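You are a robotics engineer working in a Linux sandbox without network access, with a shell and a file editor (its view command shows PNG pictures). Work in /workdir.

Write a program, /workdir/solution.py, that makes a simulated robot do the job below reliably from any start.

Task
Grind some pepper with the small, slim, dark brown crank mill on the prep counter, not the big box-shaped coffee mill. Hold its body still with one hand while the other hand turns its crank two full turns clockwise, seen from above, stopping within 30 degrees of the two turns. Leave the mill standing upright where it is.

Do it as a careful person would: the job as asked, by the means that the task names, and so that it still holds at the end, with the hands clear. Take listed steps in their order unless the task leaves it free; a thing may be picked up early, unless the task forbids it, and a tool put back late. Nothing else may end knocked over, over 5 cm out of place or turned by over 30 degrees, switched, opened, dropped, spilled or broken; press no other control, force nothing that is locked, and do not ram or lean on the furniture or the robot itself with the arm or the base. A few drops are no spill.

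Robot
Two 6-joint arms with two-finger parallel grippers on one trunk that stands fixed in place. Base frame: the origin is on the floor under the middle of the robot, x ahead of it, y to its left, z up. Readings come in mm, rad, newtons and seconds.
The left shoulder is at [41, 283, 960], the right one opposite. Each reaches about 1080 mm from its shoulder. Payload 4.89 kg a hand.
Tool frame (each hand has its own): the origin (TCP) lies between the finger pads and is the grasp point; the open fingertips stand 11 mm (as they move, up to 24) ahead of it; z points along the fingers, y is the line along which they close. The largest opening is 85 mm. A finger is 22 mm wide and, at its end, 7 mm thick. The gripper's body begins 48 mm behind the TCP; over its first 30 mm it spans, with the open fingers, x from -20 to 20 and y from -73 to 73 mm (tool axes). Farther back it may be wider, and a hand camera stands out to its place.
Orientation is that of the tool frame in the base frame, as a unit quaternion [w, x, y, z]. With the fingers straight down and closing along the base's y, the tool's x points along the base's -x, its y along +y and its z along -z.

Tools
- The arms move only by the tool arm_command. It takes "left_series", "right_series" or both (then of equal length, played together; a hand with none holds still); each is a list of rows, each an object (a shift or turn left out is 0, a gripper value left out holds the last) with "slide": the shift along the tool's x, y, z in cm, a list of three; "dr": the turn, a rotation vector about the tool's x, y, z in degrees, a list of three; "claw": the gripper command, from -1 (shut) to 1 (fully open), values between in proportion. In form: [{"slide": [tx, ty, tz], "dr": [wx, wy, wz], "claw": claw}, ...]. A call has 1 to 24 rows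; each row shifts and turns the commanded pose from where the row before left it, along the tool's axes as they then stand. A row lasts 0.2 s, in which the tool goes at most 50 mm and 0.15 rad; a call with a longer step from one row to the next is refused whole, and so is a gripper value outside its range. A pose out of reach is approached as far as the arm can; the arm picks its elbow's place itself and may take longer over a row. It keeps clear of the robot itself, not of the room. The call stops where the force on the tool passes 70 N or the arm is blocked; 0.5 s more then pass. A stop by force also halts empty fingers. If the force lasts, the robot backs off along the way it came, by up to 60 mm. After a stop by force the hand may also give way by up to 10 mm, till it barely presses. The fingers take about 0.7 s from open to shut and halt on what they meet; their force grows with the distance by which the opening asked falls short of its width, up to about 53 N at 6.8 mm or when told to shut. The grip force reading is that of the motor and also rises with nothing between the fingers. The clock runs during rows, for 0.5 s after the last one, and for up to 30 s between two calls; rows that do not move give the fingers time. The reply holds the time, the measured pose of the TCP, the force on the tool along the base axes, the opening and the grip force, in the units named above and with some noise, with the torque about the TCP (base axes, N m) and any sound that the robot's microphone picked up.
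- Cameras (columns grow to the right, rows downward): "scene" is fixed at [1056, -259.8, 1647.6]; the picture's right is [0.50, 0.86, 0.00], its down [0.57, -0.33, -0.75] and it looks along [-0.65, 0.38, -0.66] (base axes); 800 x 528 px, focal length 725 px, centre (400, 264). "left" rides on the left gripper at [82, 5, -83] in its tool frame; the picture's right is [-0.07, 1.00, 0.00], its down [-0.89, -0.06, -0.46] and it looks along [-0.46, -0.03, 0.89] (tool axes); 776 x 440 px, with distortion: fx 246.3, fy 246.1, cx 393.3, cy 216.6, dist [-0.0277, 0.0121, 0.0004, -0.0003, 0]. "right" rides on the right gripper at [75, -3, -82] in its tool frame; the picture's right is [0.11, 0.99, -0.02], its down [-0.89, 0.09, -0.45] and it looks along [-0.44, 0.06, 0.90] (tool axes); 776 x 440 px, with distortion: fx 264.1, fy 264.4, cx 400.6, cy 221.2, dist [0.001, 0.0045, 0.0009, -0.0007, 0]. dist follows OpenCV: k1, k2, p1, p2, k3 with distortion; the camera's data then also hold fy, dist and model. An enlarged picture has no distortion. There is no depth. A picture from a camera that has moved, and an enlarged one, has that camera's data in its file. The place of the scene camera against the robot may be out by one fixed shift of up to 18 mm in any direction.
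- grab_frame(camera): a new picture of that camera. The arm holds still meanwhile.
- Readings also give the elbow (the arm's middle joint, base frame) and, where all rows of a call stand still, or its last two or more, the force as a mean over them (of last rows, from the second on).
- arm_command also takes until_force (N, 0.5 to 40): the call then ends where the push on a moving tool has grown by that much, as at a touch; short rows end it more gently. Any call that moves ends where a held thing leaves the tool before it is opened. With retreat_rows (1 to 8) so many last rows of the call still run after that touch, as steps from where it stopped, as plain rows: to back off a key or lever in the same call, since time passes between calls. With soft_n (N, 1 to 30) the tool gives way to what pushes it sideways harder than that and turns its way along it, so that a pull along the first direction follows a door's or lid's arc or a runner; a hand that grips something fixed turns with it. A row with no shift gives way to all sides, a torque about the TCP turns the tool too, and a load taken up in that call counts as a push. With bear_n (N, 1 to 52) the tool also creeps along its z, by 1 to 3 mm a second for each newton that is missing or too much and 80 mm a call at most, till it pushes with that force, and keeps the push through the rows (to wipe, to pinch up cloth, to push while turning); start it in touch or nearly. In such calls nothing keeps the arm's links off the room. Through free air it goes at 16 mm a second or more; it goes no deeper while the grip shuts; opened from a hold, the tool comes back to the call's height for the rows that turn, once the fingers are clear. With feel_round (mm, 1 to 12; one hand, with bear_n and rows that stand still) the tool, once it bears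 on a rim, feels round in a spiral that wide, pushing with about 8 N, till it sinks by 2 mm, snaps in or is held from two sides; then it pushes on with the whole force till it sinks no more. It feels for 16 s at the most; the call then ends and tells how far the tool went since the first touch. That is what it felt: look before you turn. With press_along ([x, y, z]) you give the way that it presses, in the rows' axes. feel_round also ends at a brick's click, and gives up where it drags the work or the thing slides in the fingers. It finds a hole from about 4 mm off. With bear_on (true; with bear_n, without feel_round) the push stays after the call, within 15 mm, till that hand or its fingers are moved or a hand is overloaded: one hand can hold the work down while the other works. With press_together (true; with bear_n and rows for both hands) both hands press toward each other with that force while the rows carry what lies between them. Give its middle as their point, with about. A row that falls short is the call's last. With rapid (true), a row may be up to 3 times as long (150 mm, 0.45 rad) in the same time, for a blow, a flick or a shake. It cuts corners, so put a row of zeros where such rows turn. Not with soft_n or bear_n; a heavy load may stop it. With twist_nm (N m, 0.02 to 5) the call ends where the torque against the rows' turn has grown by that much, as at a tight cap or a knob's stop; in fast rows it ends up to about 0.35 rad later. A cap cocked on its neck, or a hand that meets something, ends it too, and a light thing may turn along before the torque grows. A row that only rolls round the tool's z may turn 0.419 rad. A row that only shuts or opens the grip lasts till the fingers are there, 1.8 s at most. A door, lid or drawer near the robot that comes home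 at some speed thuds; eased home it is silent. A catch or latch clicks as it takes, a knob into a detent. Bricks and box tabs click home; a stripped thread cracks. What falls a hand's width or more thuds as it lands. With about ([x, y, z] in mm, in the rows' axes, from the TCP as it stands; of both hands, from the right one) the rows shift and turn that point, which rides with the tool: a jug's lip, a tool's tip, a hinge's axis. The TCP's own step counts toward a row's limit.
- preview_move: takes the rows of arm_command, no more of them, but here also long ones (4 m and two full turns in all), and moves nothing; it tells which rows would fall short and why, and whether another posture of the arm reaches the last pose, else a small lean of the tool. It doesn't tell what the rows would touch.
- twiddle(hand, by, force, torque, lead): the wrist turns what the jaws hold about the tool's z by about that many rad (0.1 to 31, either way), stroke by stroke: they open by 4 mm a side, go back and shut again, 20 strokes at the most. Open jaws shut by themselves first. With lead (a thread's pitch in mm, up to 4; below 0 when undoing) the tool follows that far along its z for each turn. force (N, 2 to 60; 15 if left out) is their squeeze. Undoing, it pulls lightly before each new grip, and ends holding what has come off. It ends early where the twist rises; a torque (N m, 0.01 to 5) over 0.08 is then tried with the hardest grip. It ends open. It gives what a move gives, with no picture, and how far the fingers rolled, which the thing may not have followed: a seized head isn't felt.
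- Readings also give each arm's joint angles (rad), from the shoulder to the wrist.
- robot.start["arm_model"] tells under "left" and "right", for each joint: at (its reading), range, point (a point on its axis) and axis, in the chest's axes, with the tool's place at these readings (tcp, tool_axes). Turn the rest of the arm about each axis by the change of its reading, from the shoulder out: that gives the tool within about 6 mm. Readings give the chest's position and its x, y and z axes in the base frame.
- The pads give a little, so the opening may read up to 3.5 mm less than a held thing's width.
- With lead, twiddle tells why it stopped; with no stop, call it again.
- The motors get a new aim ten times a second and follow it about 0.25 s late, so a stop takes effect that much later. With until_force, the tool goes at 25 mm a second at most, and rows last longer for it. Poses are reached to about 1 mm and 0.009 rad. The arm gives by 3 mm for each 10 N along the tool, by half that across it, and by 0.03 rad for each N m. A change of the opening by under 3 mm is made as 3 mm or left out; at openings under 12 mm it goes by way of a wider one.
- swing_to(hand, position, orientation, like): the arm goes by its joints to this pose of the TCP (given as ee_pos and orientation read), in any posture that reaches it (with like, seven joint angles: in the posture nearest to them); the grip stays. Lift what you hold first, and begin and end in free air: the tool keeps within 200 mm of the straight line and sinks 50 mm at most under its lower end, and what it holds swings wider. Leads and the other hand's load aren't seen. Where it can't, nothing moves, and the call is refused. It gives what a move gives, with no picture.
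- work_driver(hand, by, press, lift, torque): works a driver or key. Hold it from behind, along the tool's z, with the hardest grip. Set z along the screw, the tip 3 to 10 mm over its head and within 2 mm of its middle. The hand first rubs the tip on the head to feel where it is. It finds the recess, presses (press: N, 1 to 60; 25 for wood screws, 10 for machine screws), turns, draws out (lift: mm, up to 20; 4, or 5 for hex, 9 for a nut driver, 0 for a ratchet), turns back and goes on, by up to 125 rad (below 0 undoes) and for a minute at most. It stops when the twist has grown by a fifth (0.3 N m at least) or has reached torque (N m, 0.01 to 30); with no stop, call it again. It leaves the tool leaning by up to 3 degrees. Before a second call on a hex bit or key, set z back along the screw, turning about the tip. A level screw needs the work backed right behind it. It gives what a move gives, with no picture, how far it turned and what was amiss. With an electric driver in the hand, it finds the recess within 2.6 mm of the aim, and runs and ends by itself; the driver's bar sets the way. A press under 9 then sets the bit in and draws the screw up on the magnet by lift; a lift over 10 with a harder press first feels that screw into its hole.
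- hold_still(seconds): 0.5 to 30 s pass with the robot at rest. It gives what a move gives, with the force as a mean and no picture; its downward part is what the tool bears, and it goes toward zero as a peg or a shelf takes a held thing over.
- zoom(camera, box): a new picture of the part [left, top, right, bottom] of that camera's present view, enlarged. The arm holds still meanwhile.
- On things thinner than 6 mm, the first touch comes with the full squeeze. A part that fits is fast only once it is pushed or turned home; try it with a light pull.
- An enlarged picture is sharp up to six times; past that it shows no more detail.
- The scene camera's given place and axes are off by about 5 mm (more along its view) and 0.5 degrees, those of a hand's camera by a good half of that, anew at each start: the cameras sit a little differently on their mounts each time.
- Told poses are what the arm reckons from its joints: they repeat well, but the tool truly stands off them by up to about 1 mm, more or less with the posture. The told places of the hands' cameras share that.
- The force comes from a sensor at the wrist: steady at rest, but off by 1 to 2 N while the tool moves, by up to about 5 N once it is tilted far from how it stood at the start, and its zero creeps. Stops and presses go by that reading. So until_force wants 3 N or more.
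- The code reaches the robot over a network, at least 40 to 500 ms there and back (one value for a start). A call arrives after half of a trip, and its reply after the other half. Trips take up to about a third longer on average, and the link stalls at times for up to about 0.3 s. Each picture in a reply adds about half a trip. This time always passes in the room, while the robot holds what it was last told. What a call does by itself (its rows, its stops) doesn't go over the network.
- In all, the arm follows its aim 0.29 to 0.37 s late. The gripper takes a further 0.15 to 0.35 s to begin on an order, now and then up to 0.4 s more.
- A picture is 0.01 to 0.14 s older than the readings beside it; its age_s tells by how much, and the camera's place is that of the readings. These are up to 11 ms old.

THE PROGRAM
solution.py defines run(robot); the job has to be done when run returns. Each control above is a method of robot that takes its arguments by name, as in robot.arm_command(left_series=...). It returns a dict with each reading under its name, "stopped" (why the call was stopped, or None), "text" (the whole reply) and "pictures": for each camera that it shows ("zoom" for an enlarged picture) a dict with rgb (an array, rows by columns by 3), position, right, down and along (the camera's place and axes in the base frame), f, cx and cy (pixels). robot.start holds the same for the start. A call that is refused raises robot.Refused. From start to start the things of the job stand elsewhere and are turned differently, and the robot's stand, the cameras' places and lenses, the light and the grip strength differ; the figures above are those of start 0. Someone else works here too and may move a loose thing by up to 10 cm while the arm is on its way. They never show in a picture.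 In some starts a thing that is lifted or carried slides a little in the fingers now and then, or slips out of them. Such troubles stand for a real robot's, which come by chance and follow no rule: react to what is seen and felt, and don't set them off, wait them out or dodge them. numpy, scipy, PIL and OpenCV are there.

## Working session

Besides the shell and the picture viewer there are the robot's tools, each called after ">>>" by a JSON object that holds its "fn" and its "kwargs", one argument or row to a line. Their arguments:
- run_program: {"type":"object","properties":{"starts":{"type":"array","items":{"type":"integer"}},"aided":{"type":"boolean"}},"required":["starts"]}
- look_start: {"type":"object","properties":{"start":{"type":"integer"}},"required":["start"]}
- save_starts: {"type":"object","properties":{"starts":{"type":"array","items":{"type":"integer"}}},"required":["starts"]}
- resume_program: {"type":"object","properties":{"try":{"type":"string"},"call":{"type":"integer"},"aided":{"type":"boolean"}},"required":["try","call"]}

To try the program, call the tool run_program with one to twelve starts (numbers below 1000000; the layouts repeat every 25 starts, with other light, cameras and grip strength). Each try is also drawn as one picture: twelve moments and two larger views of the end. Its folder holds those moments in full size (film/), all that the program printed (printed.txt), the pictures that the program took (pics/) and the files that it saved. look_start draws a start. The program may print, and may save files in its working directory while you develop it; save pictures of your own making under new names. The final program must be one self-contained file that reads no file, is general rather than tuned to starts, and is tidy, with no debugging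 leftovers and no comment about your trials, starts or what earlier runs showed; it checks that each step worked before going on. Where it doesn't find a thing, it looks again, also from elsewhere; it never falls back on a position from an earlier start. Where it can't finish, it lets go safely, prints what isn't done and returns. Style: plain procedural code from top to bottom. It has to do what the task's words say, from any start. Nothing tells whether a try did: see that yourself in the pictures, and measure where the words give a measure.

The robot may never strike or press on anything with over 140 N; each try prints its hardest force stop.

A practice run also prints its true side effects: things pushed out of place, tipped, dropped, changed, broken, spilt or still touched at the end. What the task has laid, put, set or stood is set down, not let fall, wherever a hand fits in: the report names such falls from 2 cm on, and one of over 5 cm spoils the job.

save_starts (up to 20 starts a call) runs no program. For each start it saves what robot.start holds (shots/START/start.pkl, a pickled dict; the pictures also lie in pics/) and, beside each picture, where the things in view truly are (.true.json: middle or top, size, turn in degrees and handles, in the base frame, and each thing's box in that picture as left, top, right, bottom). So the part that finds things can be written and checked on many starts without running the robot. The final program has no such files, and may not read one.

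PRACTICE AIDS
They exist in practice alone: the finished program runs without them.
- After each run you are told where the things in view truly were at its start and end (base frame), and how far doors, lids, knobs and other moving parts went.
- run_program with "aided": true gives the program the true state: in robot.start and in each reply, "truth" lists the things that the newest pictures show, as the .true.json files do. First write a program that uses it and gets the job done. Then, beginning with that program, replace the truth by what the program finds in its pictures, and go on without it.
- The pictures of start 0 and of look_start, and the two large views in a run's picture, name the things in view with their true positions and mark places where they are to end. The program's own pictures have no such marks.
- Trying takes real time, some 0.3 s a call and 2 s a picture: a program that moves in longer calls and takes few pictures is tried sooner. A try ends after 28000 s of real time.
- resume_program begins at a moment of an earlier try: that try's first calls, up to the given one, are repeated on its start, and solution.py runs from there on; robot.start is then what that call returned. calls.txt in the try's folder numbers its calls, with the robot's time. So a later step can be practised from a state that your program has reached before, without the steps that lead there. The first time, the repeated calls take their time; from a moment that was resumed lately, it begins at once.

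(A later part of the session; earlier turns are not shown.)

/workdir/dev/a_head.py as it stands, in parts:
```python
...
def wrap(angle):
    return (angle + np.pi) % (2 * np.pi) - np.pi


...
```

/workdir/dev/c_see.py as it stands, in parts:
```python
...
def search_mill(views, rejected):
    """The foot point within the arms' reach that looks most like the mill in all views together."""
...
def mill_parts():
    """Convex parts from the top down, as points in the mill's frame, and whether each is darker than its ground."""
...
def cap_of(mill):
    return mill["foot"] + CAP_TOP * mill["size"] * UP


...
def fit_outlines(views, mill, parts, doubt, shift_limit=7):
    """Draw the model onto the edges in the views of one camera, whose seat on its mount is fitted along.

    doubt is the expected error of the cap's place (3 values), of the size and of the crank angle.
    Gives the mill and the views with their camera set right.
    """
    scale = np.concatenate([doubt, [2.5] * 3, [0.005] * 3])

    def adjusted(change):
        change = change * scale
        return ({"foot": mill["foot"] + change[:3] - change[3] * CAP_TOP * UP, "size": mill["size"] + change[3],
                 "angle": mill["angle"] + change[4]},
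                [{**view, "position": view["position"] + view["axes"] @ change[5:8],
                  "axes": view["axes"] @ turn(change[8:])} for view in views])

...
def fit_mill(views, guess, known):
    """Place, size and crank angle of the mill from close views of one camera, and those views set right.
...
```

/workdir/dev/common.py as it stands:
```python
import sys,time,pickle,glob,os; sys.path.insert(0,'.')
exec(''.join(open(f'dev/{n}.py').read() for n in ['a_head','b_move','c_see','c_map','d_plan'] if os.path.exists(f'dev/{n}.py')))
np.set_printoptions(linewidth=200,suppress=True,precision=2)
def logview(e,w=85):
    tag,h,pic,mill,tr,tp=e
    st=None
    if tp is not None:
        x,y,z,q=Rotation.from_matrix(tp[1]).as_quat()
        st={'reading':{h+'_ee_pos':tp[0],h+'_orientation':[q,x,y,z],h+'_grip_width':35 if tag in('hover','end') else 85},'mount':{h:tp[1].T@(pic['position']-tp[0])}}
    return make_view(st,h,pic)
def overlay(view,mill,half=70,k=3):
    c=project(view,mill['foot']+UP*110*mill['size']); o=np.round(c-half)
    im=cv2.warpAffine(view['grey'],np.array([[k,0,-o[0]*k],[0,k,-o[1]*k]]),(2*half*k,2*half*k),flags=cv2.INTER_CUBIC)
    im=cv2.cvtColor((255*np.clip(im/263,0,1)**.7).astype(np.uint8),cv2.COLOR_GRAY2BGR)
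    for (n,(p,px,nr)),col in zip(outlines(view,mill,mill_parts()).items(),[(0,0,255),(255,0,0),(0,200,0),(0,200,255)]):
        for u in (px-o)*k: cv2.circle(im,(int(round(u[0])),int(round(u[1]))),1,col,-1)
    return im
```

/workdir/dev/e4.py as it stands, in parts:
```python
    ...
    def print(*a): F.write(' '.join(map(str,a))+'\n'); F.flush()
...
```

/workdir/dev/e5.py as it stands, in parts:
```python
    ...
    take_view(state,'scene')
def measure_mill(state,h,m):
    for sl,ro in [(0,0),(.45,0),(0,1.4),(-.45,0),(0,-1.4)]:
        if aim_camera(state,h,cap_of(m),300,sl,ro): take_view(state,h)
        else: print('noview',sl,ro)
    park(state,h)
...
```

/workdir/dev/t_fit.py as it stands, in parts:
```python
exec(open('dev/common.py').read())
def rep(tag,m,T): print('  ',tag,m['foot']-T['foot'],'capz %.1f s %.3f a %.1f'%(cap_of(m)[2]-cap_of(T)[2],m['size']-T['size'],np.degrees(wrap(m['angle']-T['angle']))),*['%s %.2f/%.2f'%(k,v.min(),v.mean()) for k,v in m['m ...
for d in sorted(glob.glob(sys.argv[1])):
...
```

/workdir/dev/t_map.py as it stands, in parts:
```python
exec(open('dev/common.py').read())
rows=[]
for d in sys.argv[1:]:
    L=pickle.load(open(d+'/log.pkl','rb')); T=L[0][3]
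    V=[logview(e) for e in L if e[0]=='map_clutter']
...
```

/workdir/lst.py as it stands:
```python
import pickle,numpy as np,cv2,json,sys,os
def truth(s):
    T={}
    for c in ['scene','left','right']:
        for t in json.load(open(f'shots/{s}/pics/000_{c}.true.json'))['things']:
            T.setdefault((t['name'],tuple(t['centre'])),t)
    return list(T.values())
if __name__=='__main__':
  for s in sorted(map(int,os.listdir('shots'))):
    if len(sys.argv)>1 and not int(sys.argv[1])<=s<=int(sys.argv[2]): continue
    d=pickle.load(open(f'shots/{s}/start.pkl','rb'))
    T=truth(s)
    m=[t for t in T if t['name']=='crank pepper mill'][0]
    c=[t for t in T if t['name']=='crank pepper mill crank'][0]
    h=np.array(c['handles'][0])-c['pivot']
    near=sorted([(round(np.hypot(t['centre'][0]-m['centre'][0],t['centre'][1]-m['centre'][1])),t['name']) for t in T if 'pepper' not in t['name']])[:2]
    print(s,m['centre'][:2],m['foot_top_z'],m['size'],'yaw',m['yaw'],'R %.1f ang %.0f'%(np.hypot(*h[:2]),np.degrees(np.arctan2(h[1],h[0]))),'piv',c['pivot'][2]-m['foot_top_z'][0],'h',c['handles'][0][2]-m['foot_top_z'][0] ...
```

View /tmp/r.png

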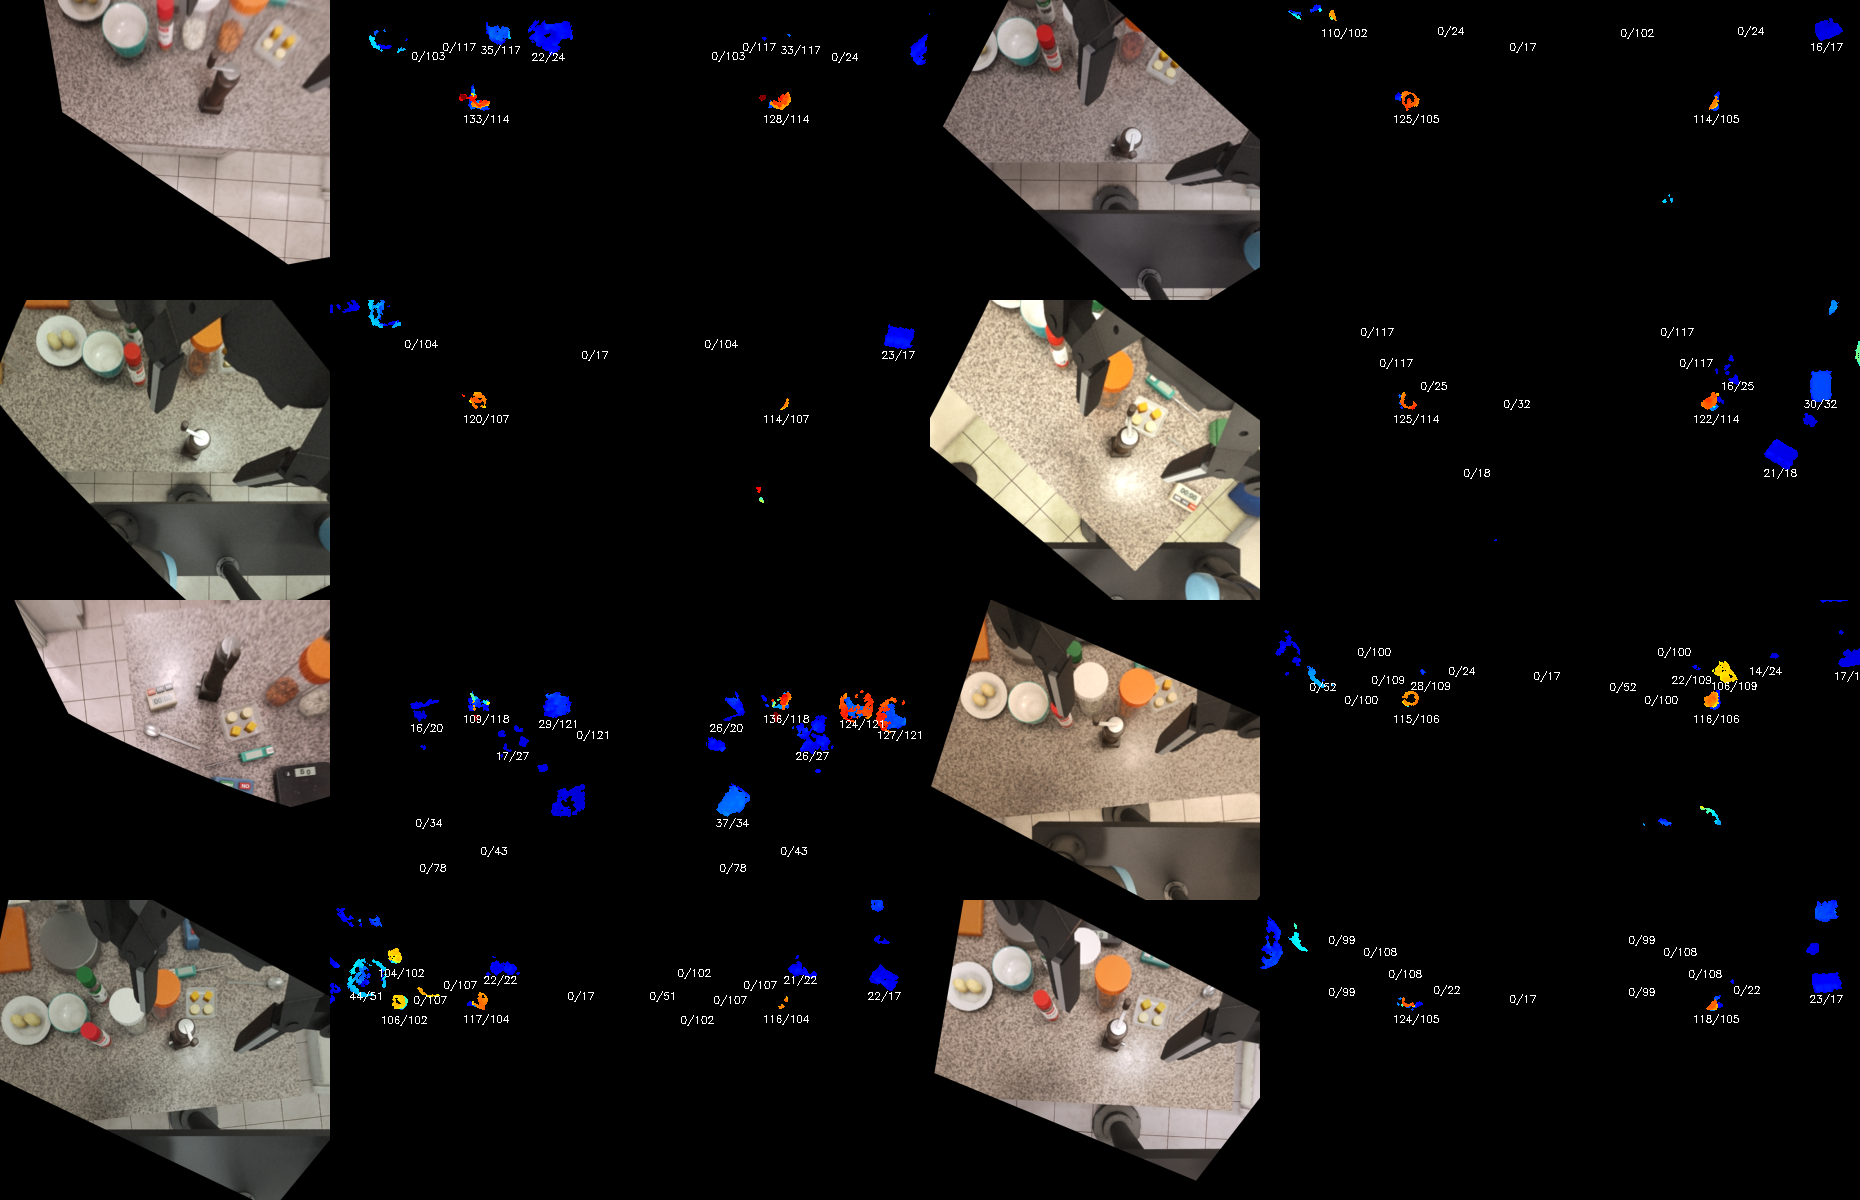

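```bash
cd /workdir && cat > dev/t_fit2.py <<'E'
exec(open('dev/common.py').read())
def rep(tag,m,T): print('  ',tag,m['foot']-T['foot'],'capz %.1f s %.3f a %.1f'%(cap_of(m)[2]-cap_of(T)[2],m['size']-T['size'],np.degrees(wrap(m['angle']-T['angle']))),*['%s %.2f'%(k,v.mean()) for k,v in m['marks'].items()],np.mean(list(m['marks'].values()),0))
for d in sorted(glob.glob(sys.argv[1])):
    L=pickle.load(open(d+'/log.pkl','rb')); T=L[0][3]
    t=time.time(); f=search_mill([logview(e) for e in L[1:6]],[])
    print(d,'coarse',f-T['foot'],round(time.time()-t,1)); m={'foot':f,'size':1.,'angle':0.}
    V=[logview(e) for e in L if e[0]=='measure_mill']
    m,C=fit_mill(V,m,False); rep('ok ',m,T)
    for off in ([110,0,0],[20,110,0]):
        m,C=fit_mill(V,{'foot':T['foot']+off,'size':1.,'angle':0.},False); rep('bad',m,T)
E
python3 dev/t_fit2.py 'runs/008_*'
```

```text
runs/008_start1 coarse [-2.  1.  7.] 2.4
   ok  [ 0.36 -0.68  0.03] capz -1.1 s -0.009 a 0.3 knob 0.96 arm 0.24 cap 0.79 body 0.57 [0.63 0.66 0.63 0.58 0.71]
   bad [72.05  8.18 62.22] capz 34.0 s -0.234 a 4.0 knob 0.28 arm 0.20 cap 0.37 body 0.15 [0.18 0.22 0.29 0.34 0.23]
   bad [76.86 75.31 62.19] capz 34.3 s -0.231 a 86.7 knob 0.25 arm 0.28 cap 0.44 body 0.33 [0.28 0.42 0.41 0.31 0.21]
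runs/008_start10 coarse [-1.  2. -8.] 2.0
   ok  [ 0.95 -1.1   2.76] capz 1.4 s -0.011 a 0.2 knob 0.74 arm 0.43 cap 0.96 body 0.63 [0.75 0.58 0.77 0.63 0.73]
   bad [ 45.07  18.26 -51.47] capz -57.9 s -0.054 a 150.0 knob 0.49 arm 0.31 cap 0.28 body 0.20 [0.38 0.28 0.36 0.2  0.37]
   bad [ 55.86 140.66 -96.01] capz -82.3 s 0.114 a 16.8 knob 0.51 arm 0.12 cap 0.52 body 0.18 [0.37 0.17 0.35 0.42 0.35]
runs/008_start12 coarse [8. 5. 0.] 2.0
   ok  [0.34 0.03 2.03] capz 1.7 s -0.003 a -0.4 knob 0.96 arm 0.44 cap 0.97 body 0.73 [0.84 0.66 0.82 0.74 0.81]
   bad [166.23   9.79  15.33] capz 8.9 s -0.054 a 55.7 knob 0.27 arm 0.28 cap 0.48 body 0.24 [0.4  0.23 0.34 0.28 0.35]
   bad [36.95 84.37 44.49] capz 49.2 s 0.039 a -65.0 knob 0.37 arm 0.16 cap 0.27 body 0.17 [0.31 0.19 0.25 0.15 0.31]
runs/008_start15 coarse [-11.   8.   3.] 1.9
   ok  [ 0.64  0.4  -2.93] capz -0.5 s 0.020 a -0.3 knob 0.93 arm 0.51 cap 0.97 body 0.69 [0.82 0.74 0.83 0.67 0.82]
   bad [48.62 12.21 -3.24] capz 7.2 s 0.087 a -175.5 knob 0.37 arm 0.24 cap 0.33 body 0.27 [0.34 0.29 0.33 0.2  0.35]
   bad [ 73.4  169.71 -56.15] capz -55.1 s 0.009 a 28.8 knob 0.15 arm 0.29 cap 0.39 body 0.16 [0.34 0.23 0.02 0.37 0.28]
runs/008_start18 coarse [-1. -7. -6.] 2.3
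   ok  [-1.16 -1.74 -0.48] capz 0.4 s 0.007 a -0.0 knob 0.89 arm 0.50 cap 0.97 body 0.72 [0.85 0.71 0.83 0.66 0.8 ]
   bad [149.11   1.86  86.89] capz 72.2 s -0.122 a -162.6 knob 0.28 arm 0.22 cap 0.23 body 0.21 [0.15 0.19 0.29 0.23 0.31]
   bad [ 61.93 163.6   67.61] capz 59.9 s -0.064 a -144.6 knob 0.13 arm 0.29 cap 0.19 body 0.25 [0.33 0.18 0.   0.21 0.35]
runs/008_start2 coarse [  6.  -5. -13.] 2.0
   ok  [ 0.22  0.49 -4.31] capz 1.1 s 0.045 a 0.1 knob 0.58 arm 0.47 cap 0.96 body 0.69 [0.7  0.61 0.68 0.71 0.69]
   bad [154.98 -64.2   81.66] capz 69.8 s -0.098 a 118.8 knob 0.19 arm 0.25 cap 0.29 body 0.16 [0.24 0.15 0.23 0.25 0.24]
   bad [14.57 43.03  6.65] capz -0.7 s -0.061 a 46.0 knob 0.38 arm 0.25 cap 0.29 body 0.25 [0.31 0.31 0.29 0.23 0.32]
runs/008_start3 coarse [ 1.  6. -6.] 1.9
   ok  [-0.72 -0.71 -2.11] capz -0.8 s 0.011 a -0.5 knob 0.88 arm 0.44 cap 0.97 body 0.69 [0.82 0.58 0.82 0.67 0.83]
   bad [44.66 -3.   -4.28] capz -21.2 s -0.140 a 146.3 knob 0.58 arm 0.21 cap 0.23 body 0.23 [0.35 0.24 0.34 0.29 0.34]
   bad [-25.58  36.51   0.67] capz -2.7 s -0.028 a -55.3 knob 0.88 arm 0.14 cap 0.27 body 0.32 [0.45 0.3  0.44 0.39 0.44]
runs/008_start4 coarse [ 7. -5. -4.] 2.0
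   ok  [0.49 0.58 2.04] capz 0.8 s -0.010 a -0.2 knob 0.93 arm 0.42 cap 0.94 body 0.63 [0.69 0.71 0.88 0.61 0.75]
   bad [76.13  4.82 56.65] capz 27.1 s -0.245 a -148.7 knob 0.20 arm 0.29 cap 0.24 body 0.27 [0.25 0.27 0.25 0.23 0.25]
   bad [-17.86 158.34  85.18] capz 56.1 s -0.241 a 49.0 knob 0.16 arm 0.20 cap 0.16 body 0.12 [0.11 0.13 0.1  0.18 0.28]
runs/008_start5 coarse [4. 2. 4.] 2.0
   ok  [-0.18  1.32 -0.16] capz 0.3 s 0.004 a 0.9 knob 0.88 arm 0.45 cap 0.62 body 0.59 [0.63 0.62 0.67 0.63 0.63]
   bad [ 53.52  22.22 -84.76] capz -70.2 s 0.121 a -4.9 knob 0.48 arm 0.39 cap 0.33 body 0.32 [0.42 0.52 0.43 0.38 0.16]
   bad [-28.23 120.67 -85.53] capz -94.5 s -0.074 a 80.7 knob 0.35 arm 0.32 cap 0.35 body 0.24 [0.28 0.26 0.32 0.31 0.4 ]
runs/008_start6 coarse [-18.  -8.   3.] 2.0
   ok  [ 0.46 -1.14  5.42] capz 0.2 s -0.043 a -0.7 knob 0.94 arm 0.35 cap 0.84 body 0.59 [0.68 0.61 0.75 0.67 0.68]
   bad [193.45  47.47  21.14] capz 24.3 s 0.026 a 89.6 knob 0.31 arm 0.23 cap 0.36 body 0.15 [0.29 0.32 0.26 0.22 0.22]
   bad [ 25.88  48.61 -96.73] capz -97.7 s -0.008 a -57.7 knob 0.58 arm 0.21 cap 0.23 body 0.26 [0.34 0.15 0.38 0.34 0.4 ]
```

```bash
cd /workdir && cat > /tmp/t.py <<'E'
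exec(open('dev/common.py').read())
rows=[]
for s in (2,6,15):
    L=pickle.load(open(f'runs/008_start{s}/log.pkl','rb')); T=L[0][3]
    V=[logview(e) for e in L if e[0]=='measure_mill']
    m,C=fit_mill(V,{'foot':T['foot']+5,'size':1.,'angle':0.},False)
    print(s,T,[(t['size'],t.get('handles'),t.get('pivot'),t.get('foot_top_z')) for t in L[0][4] if t['name'].endswith(('mill','crank'))])
    for k in range(3):
        print('  ',m['foot']-T['foot'],m['size']); m,C=fit_outlines(V,m,mill_parts(),[20,20,20,.05,.2])
    m2,C2=fit_outlines(V,T,mill_parts(),[20,20,20,.05,.2]); print('  from truth',m2['foot']-T['foot'],m2['size'])
    rows.append(np.hstack([overlay(c,m,50,3) for c in C]))
cv2.imwrite('/tmp/r.png',np.vstack(rows))
E
python3 /tmp/t.py
```

```text
Traceback (most recent call last):
  File "/tmp/t.py", line 7, in <module>
    print(s,T,[(t['size'],t.get('handles'),t.get('pivot'),t.get('foot_top_z')) for t in L[0][4] if t['name'].endswith(('mill','crank'))])
                ~^^^^^^^^
KeyError: 'size'
```

View /tmp/r.png

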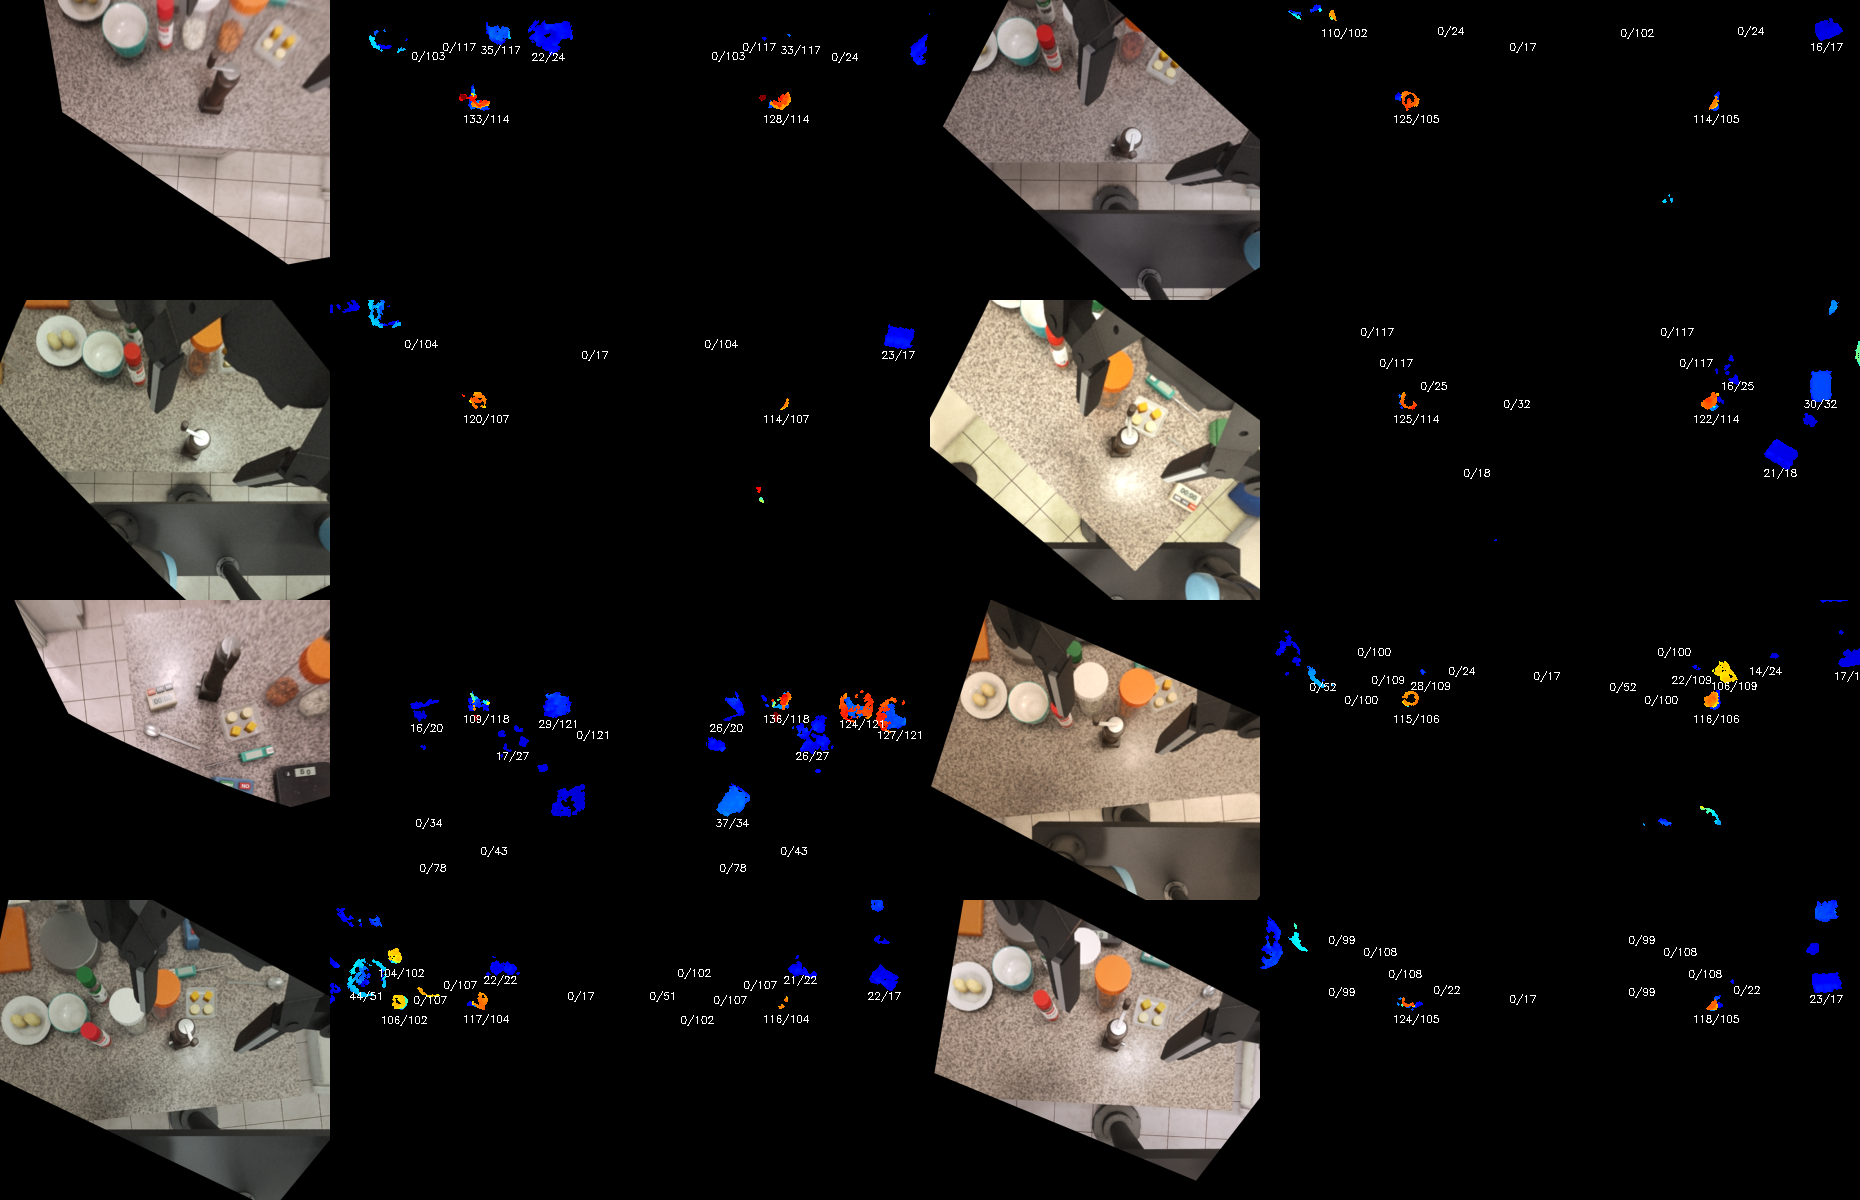

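```bash
cd /workdir && sed -i "s/t\['size'\]/t.get('size')/" /tmp/t.py && python3 /tmp/t.py; python3 - <<'E'
from lst import *
for s in range(25):
    T=truth(s); m=[t for t in T if t['name']=='crank pepper mill'][0]; c=[t for t in T if t['name']=='crank pepper mill crank'][0]
    h=np.array(c['handles'][0])-c['pivot']
    print(s,'w %.3f R %.3f h %.3f'%(m['size'][0]/60,np.hypot(*h[:2])/50,m['size'][2]/110),end=' | ')
E
```

```text
2 {'foot': array([394., 115., 863.]), 'size': 0.9545454545454546, 'angle': np.float64(2.9729957139803638), 'now': -0.0} [([57.0, 57.0, 105.0], None, None, [863.0, 968.0]), (None, [[347.0, 123.0, 995.0]], [394.0, 115.0, 978.0], None)]
   [ 0.22  0.49 -4.32] 0.9994213205038922
   [ 0.21  0.49 -4.34] 0.9995048532397303
   [ 0.21  0.49 -4.34] 0.9994939981750193
  from truth [ 0.22  0.49 -4.15] 0.9977373655086408
6 {'foot': array([838.,  88., 947.]), 'size': 1.0636363636363637, 'angle': np.float64(-1.627339763739714), 'now': 0.0} [([64.0, 64.0, 117.0], None, None, [947.0, 1064.0]), (None, [[835.0, 35.0, 1093.0]], [838.0, 88.0, 1074.0], None)]
   [ 0.45 -1.14  5.45] 1.0200873717460583
   [ 0.46 -1.13  5.42] 1.0201532889301068
   [ 0.46 -1.13  5.42] 1.0201691464995002
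  from truth [ 0.44 -1.13  5.27] 1.0214331776793788
15 {'foot': array([581., 162., 847.]), 'size': 0.9545454545454546, 'angle': np.float64(-0.34161549064780716), 'now': -0.0} [([57.0, 57.0, 105.0], None, None, [847.0, 952.0]), (None, [[626.0, 146.0, 978.0]], [581.0, 162.0, 961.0], None)]
   [ 0.64  0.4  -2.91] 0.9744454975751935
   [ 0.64  0.4  -2.9 ] 0.9744313790942728
   [ 0.65  0.4  -2.89] 0.9744029413448064
  from truth [ 0.65  0.39 -2.8 ] 0.9737629487460997
0 w 1.067 R 1.071 h 1.064 | 1 w 1.033 R 1.027 h 1.036 | 2 w 0.950 R 0.954 h 0.955 | 3 w 0.967 R 0.975 h 0.973 | 4 w 1.033 R 1.040 h 1.036 | 5 w 1.067 R 1.075 h 1.073 | 6 w 1.067 R 1.062 h 1.064 | 7 w 0.967 R 0.962 h 0.973 | 8 w 1.033 R 1.030 h 1.036 | 9 w 1.050 R 1.047 h 1.055 | 10 w 0.967 R 0.961 h 0.964 | 11 w 1.050 R 1.038 h 1.055 | 12 w 0.950 R 0.936 h 0.945 | 13 w 0.933 R 0.931 h 0.927 | 14 w 0.967 R 0.967 h 0.964 | 15 w 0.950 R 0.955 h 0.955 | 16 w 0.933 R 0.945 h 0.936 | 17 w 0.917 R 0.925 h 0.918 | 18 w 0.933 R 0.930 h 0.936 | 19 w 1.050 R 1.056 h 1.055 | 20 w 1.083 R 1.088 h 1.082 | 21 w 1.067 R 1.067 h 1.073 | 22 w 1.067 R 1.060 h 1.064 | 23 w 1.050 R 1.038 h 1.045 | 24 w 1.050 R 1.063 h 1.045 | 
```

View /tmp/r.png

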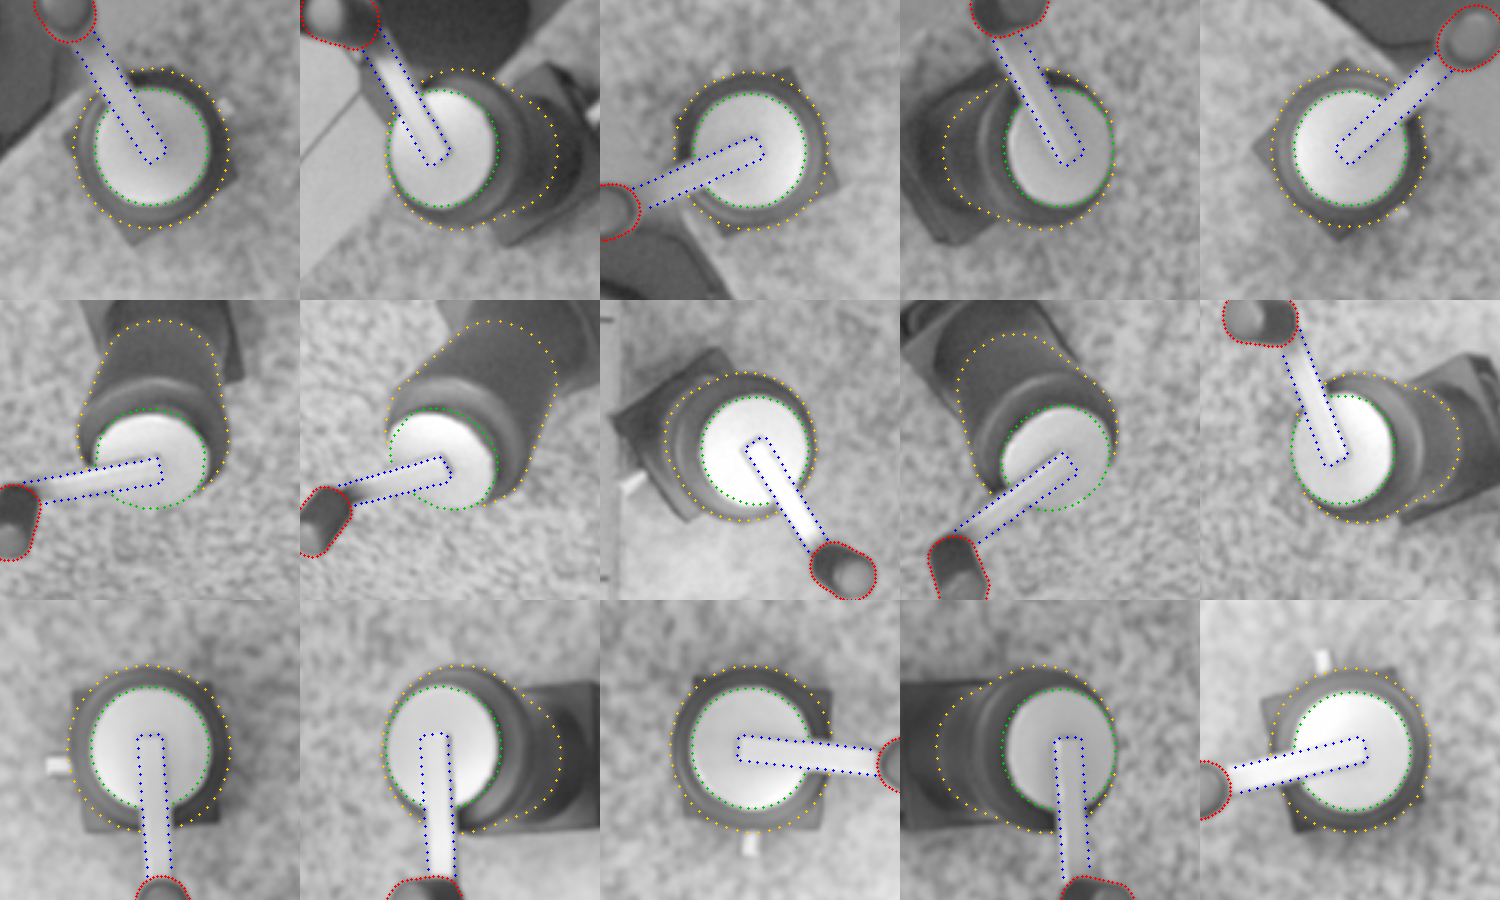

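```bash
cd /workdir && sed -i 's/\[2.5\] \* 3, \[0.005\] \* 3/[2.5, 2.5, 10], [0.005] * 3/' dev/c_see.py && cat > /tmp/t.py <<'E'
exec(open('dev/common.py').read())
for d in sorted(glob.glob('runs/008_*')):
    L=pickle.load(open(d+'/log.pkl','rb')); T=L[0][3]
    V=[logview(e) for e in L if e[0]=='measure_mill']
    W=[logview(e) for e in L if e[0]=='find_mill' and e[1]==V[0]['camera']][1:]
    for U in (V,V+W+W):
        m,C=fit_outlines(U,T,mill_parts(),[20,20,20,.05,.2]); print(d[9:],len(U),m['foot']-T['foot'],'s %.3f'%(m['size']-T['size']),'cam',(C[0]['position']-U[0]['position'])@U[0]['axes'],round(np.linalg.norm(U[-1]['position']-cap_of(T))),end=' || ')
    print()
E
python3 /tmp/t.py
```

```text
start1 5 [ 0.32 -0.64 -0.5 ] s -0.005 cam [-0.26 -0.11 -1.17] 305 || start1 7 [ 0.52 -0.82  2.12] s -0.024 cam [-1.   -0.3   4.02] 680 || 
start10 5 [ 0.87 -1.    1.36] s 0.000 cam [ 0.75 -2.05 -3.75] 305 || start10 7 [ 0.91 -0.93  1.28] s 0.004 cam [ 0.72 -1.52 -5.49] 426 || 
start12 5 [0.3  0.08 1.32] s 0.003 cam [ 0.71 -0.53 -2.  ] 306 || start12 7 [0.3  0.01 1.84] s -0.000 cam [ 0.99  0.1  -1.61] 460 || 
start15 5 [ 0.69  0.35 -2.11] s 0.014 cam [-1.57  1.17  1.96] 306 || start15 7 [1.   0.02 2.82] s -0.023 cam [-1.2   0.24 12.5 ] 511 || 
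start18 5 [-1.17 -1.73 -0.55] s 0.008 cam [ 2.05 -0.49 -0.23] 305 || start18 7 [-1.02 -1.83  0.67] s -0.001 cam [ 3.08 -1.2   1.92] 543 || 
start2 5 [ 0.34  0.38 -2.34] s 0.028 cam [-0.98  0.07  5.04] 305 || start2 7 [ 0.39  0.17 -0.79] s 0.012 cam [-0.22  0.34  8.66] 449 || 
start3 5 [-0.55 -0.86  0.24] s -0.008 cam [-0.43  1.91  6.42] 306 || start3 7 [-0.63 -0.73 -1.15] s 0.005 cam [-0.4   2.91  2.3 ] 412 || 
start4 5 [0.55 0.51 3.03] s -0.018 cam [1.47 2.77 2.74] 305 || start4 7 [0.48 0.58 1.17] s -0.003 cam [ 2.36  2.66 -2.59] 514 || 
start5 5 [-0.17  1.34 -0.45] s 0.006 cam [ 0.31 -0.26 -0.66] 306 || start5 7 [-0.49  1.13  0.43] s -0.000 cam [-0.89 -1.   -0.12] 735 || 
start6 5 [ 0.32 -1.01  3.01] s -0.024 cam [ 4.32  0.51 -5.86] 300 || start6 7 [ 0.41 -1.06  3.71] s -0.030 cam [ 4.46  0.05 -4.62] 648 || 
```

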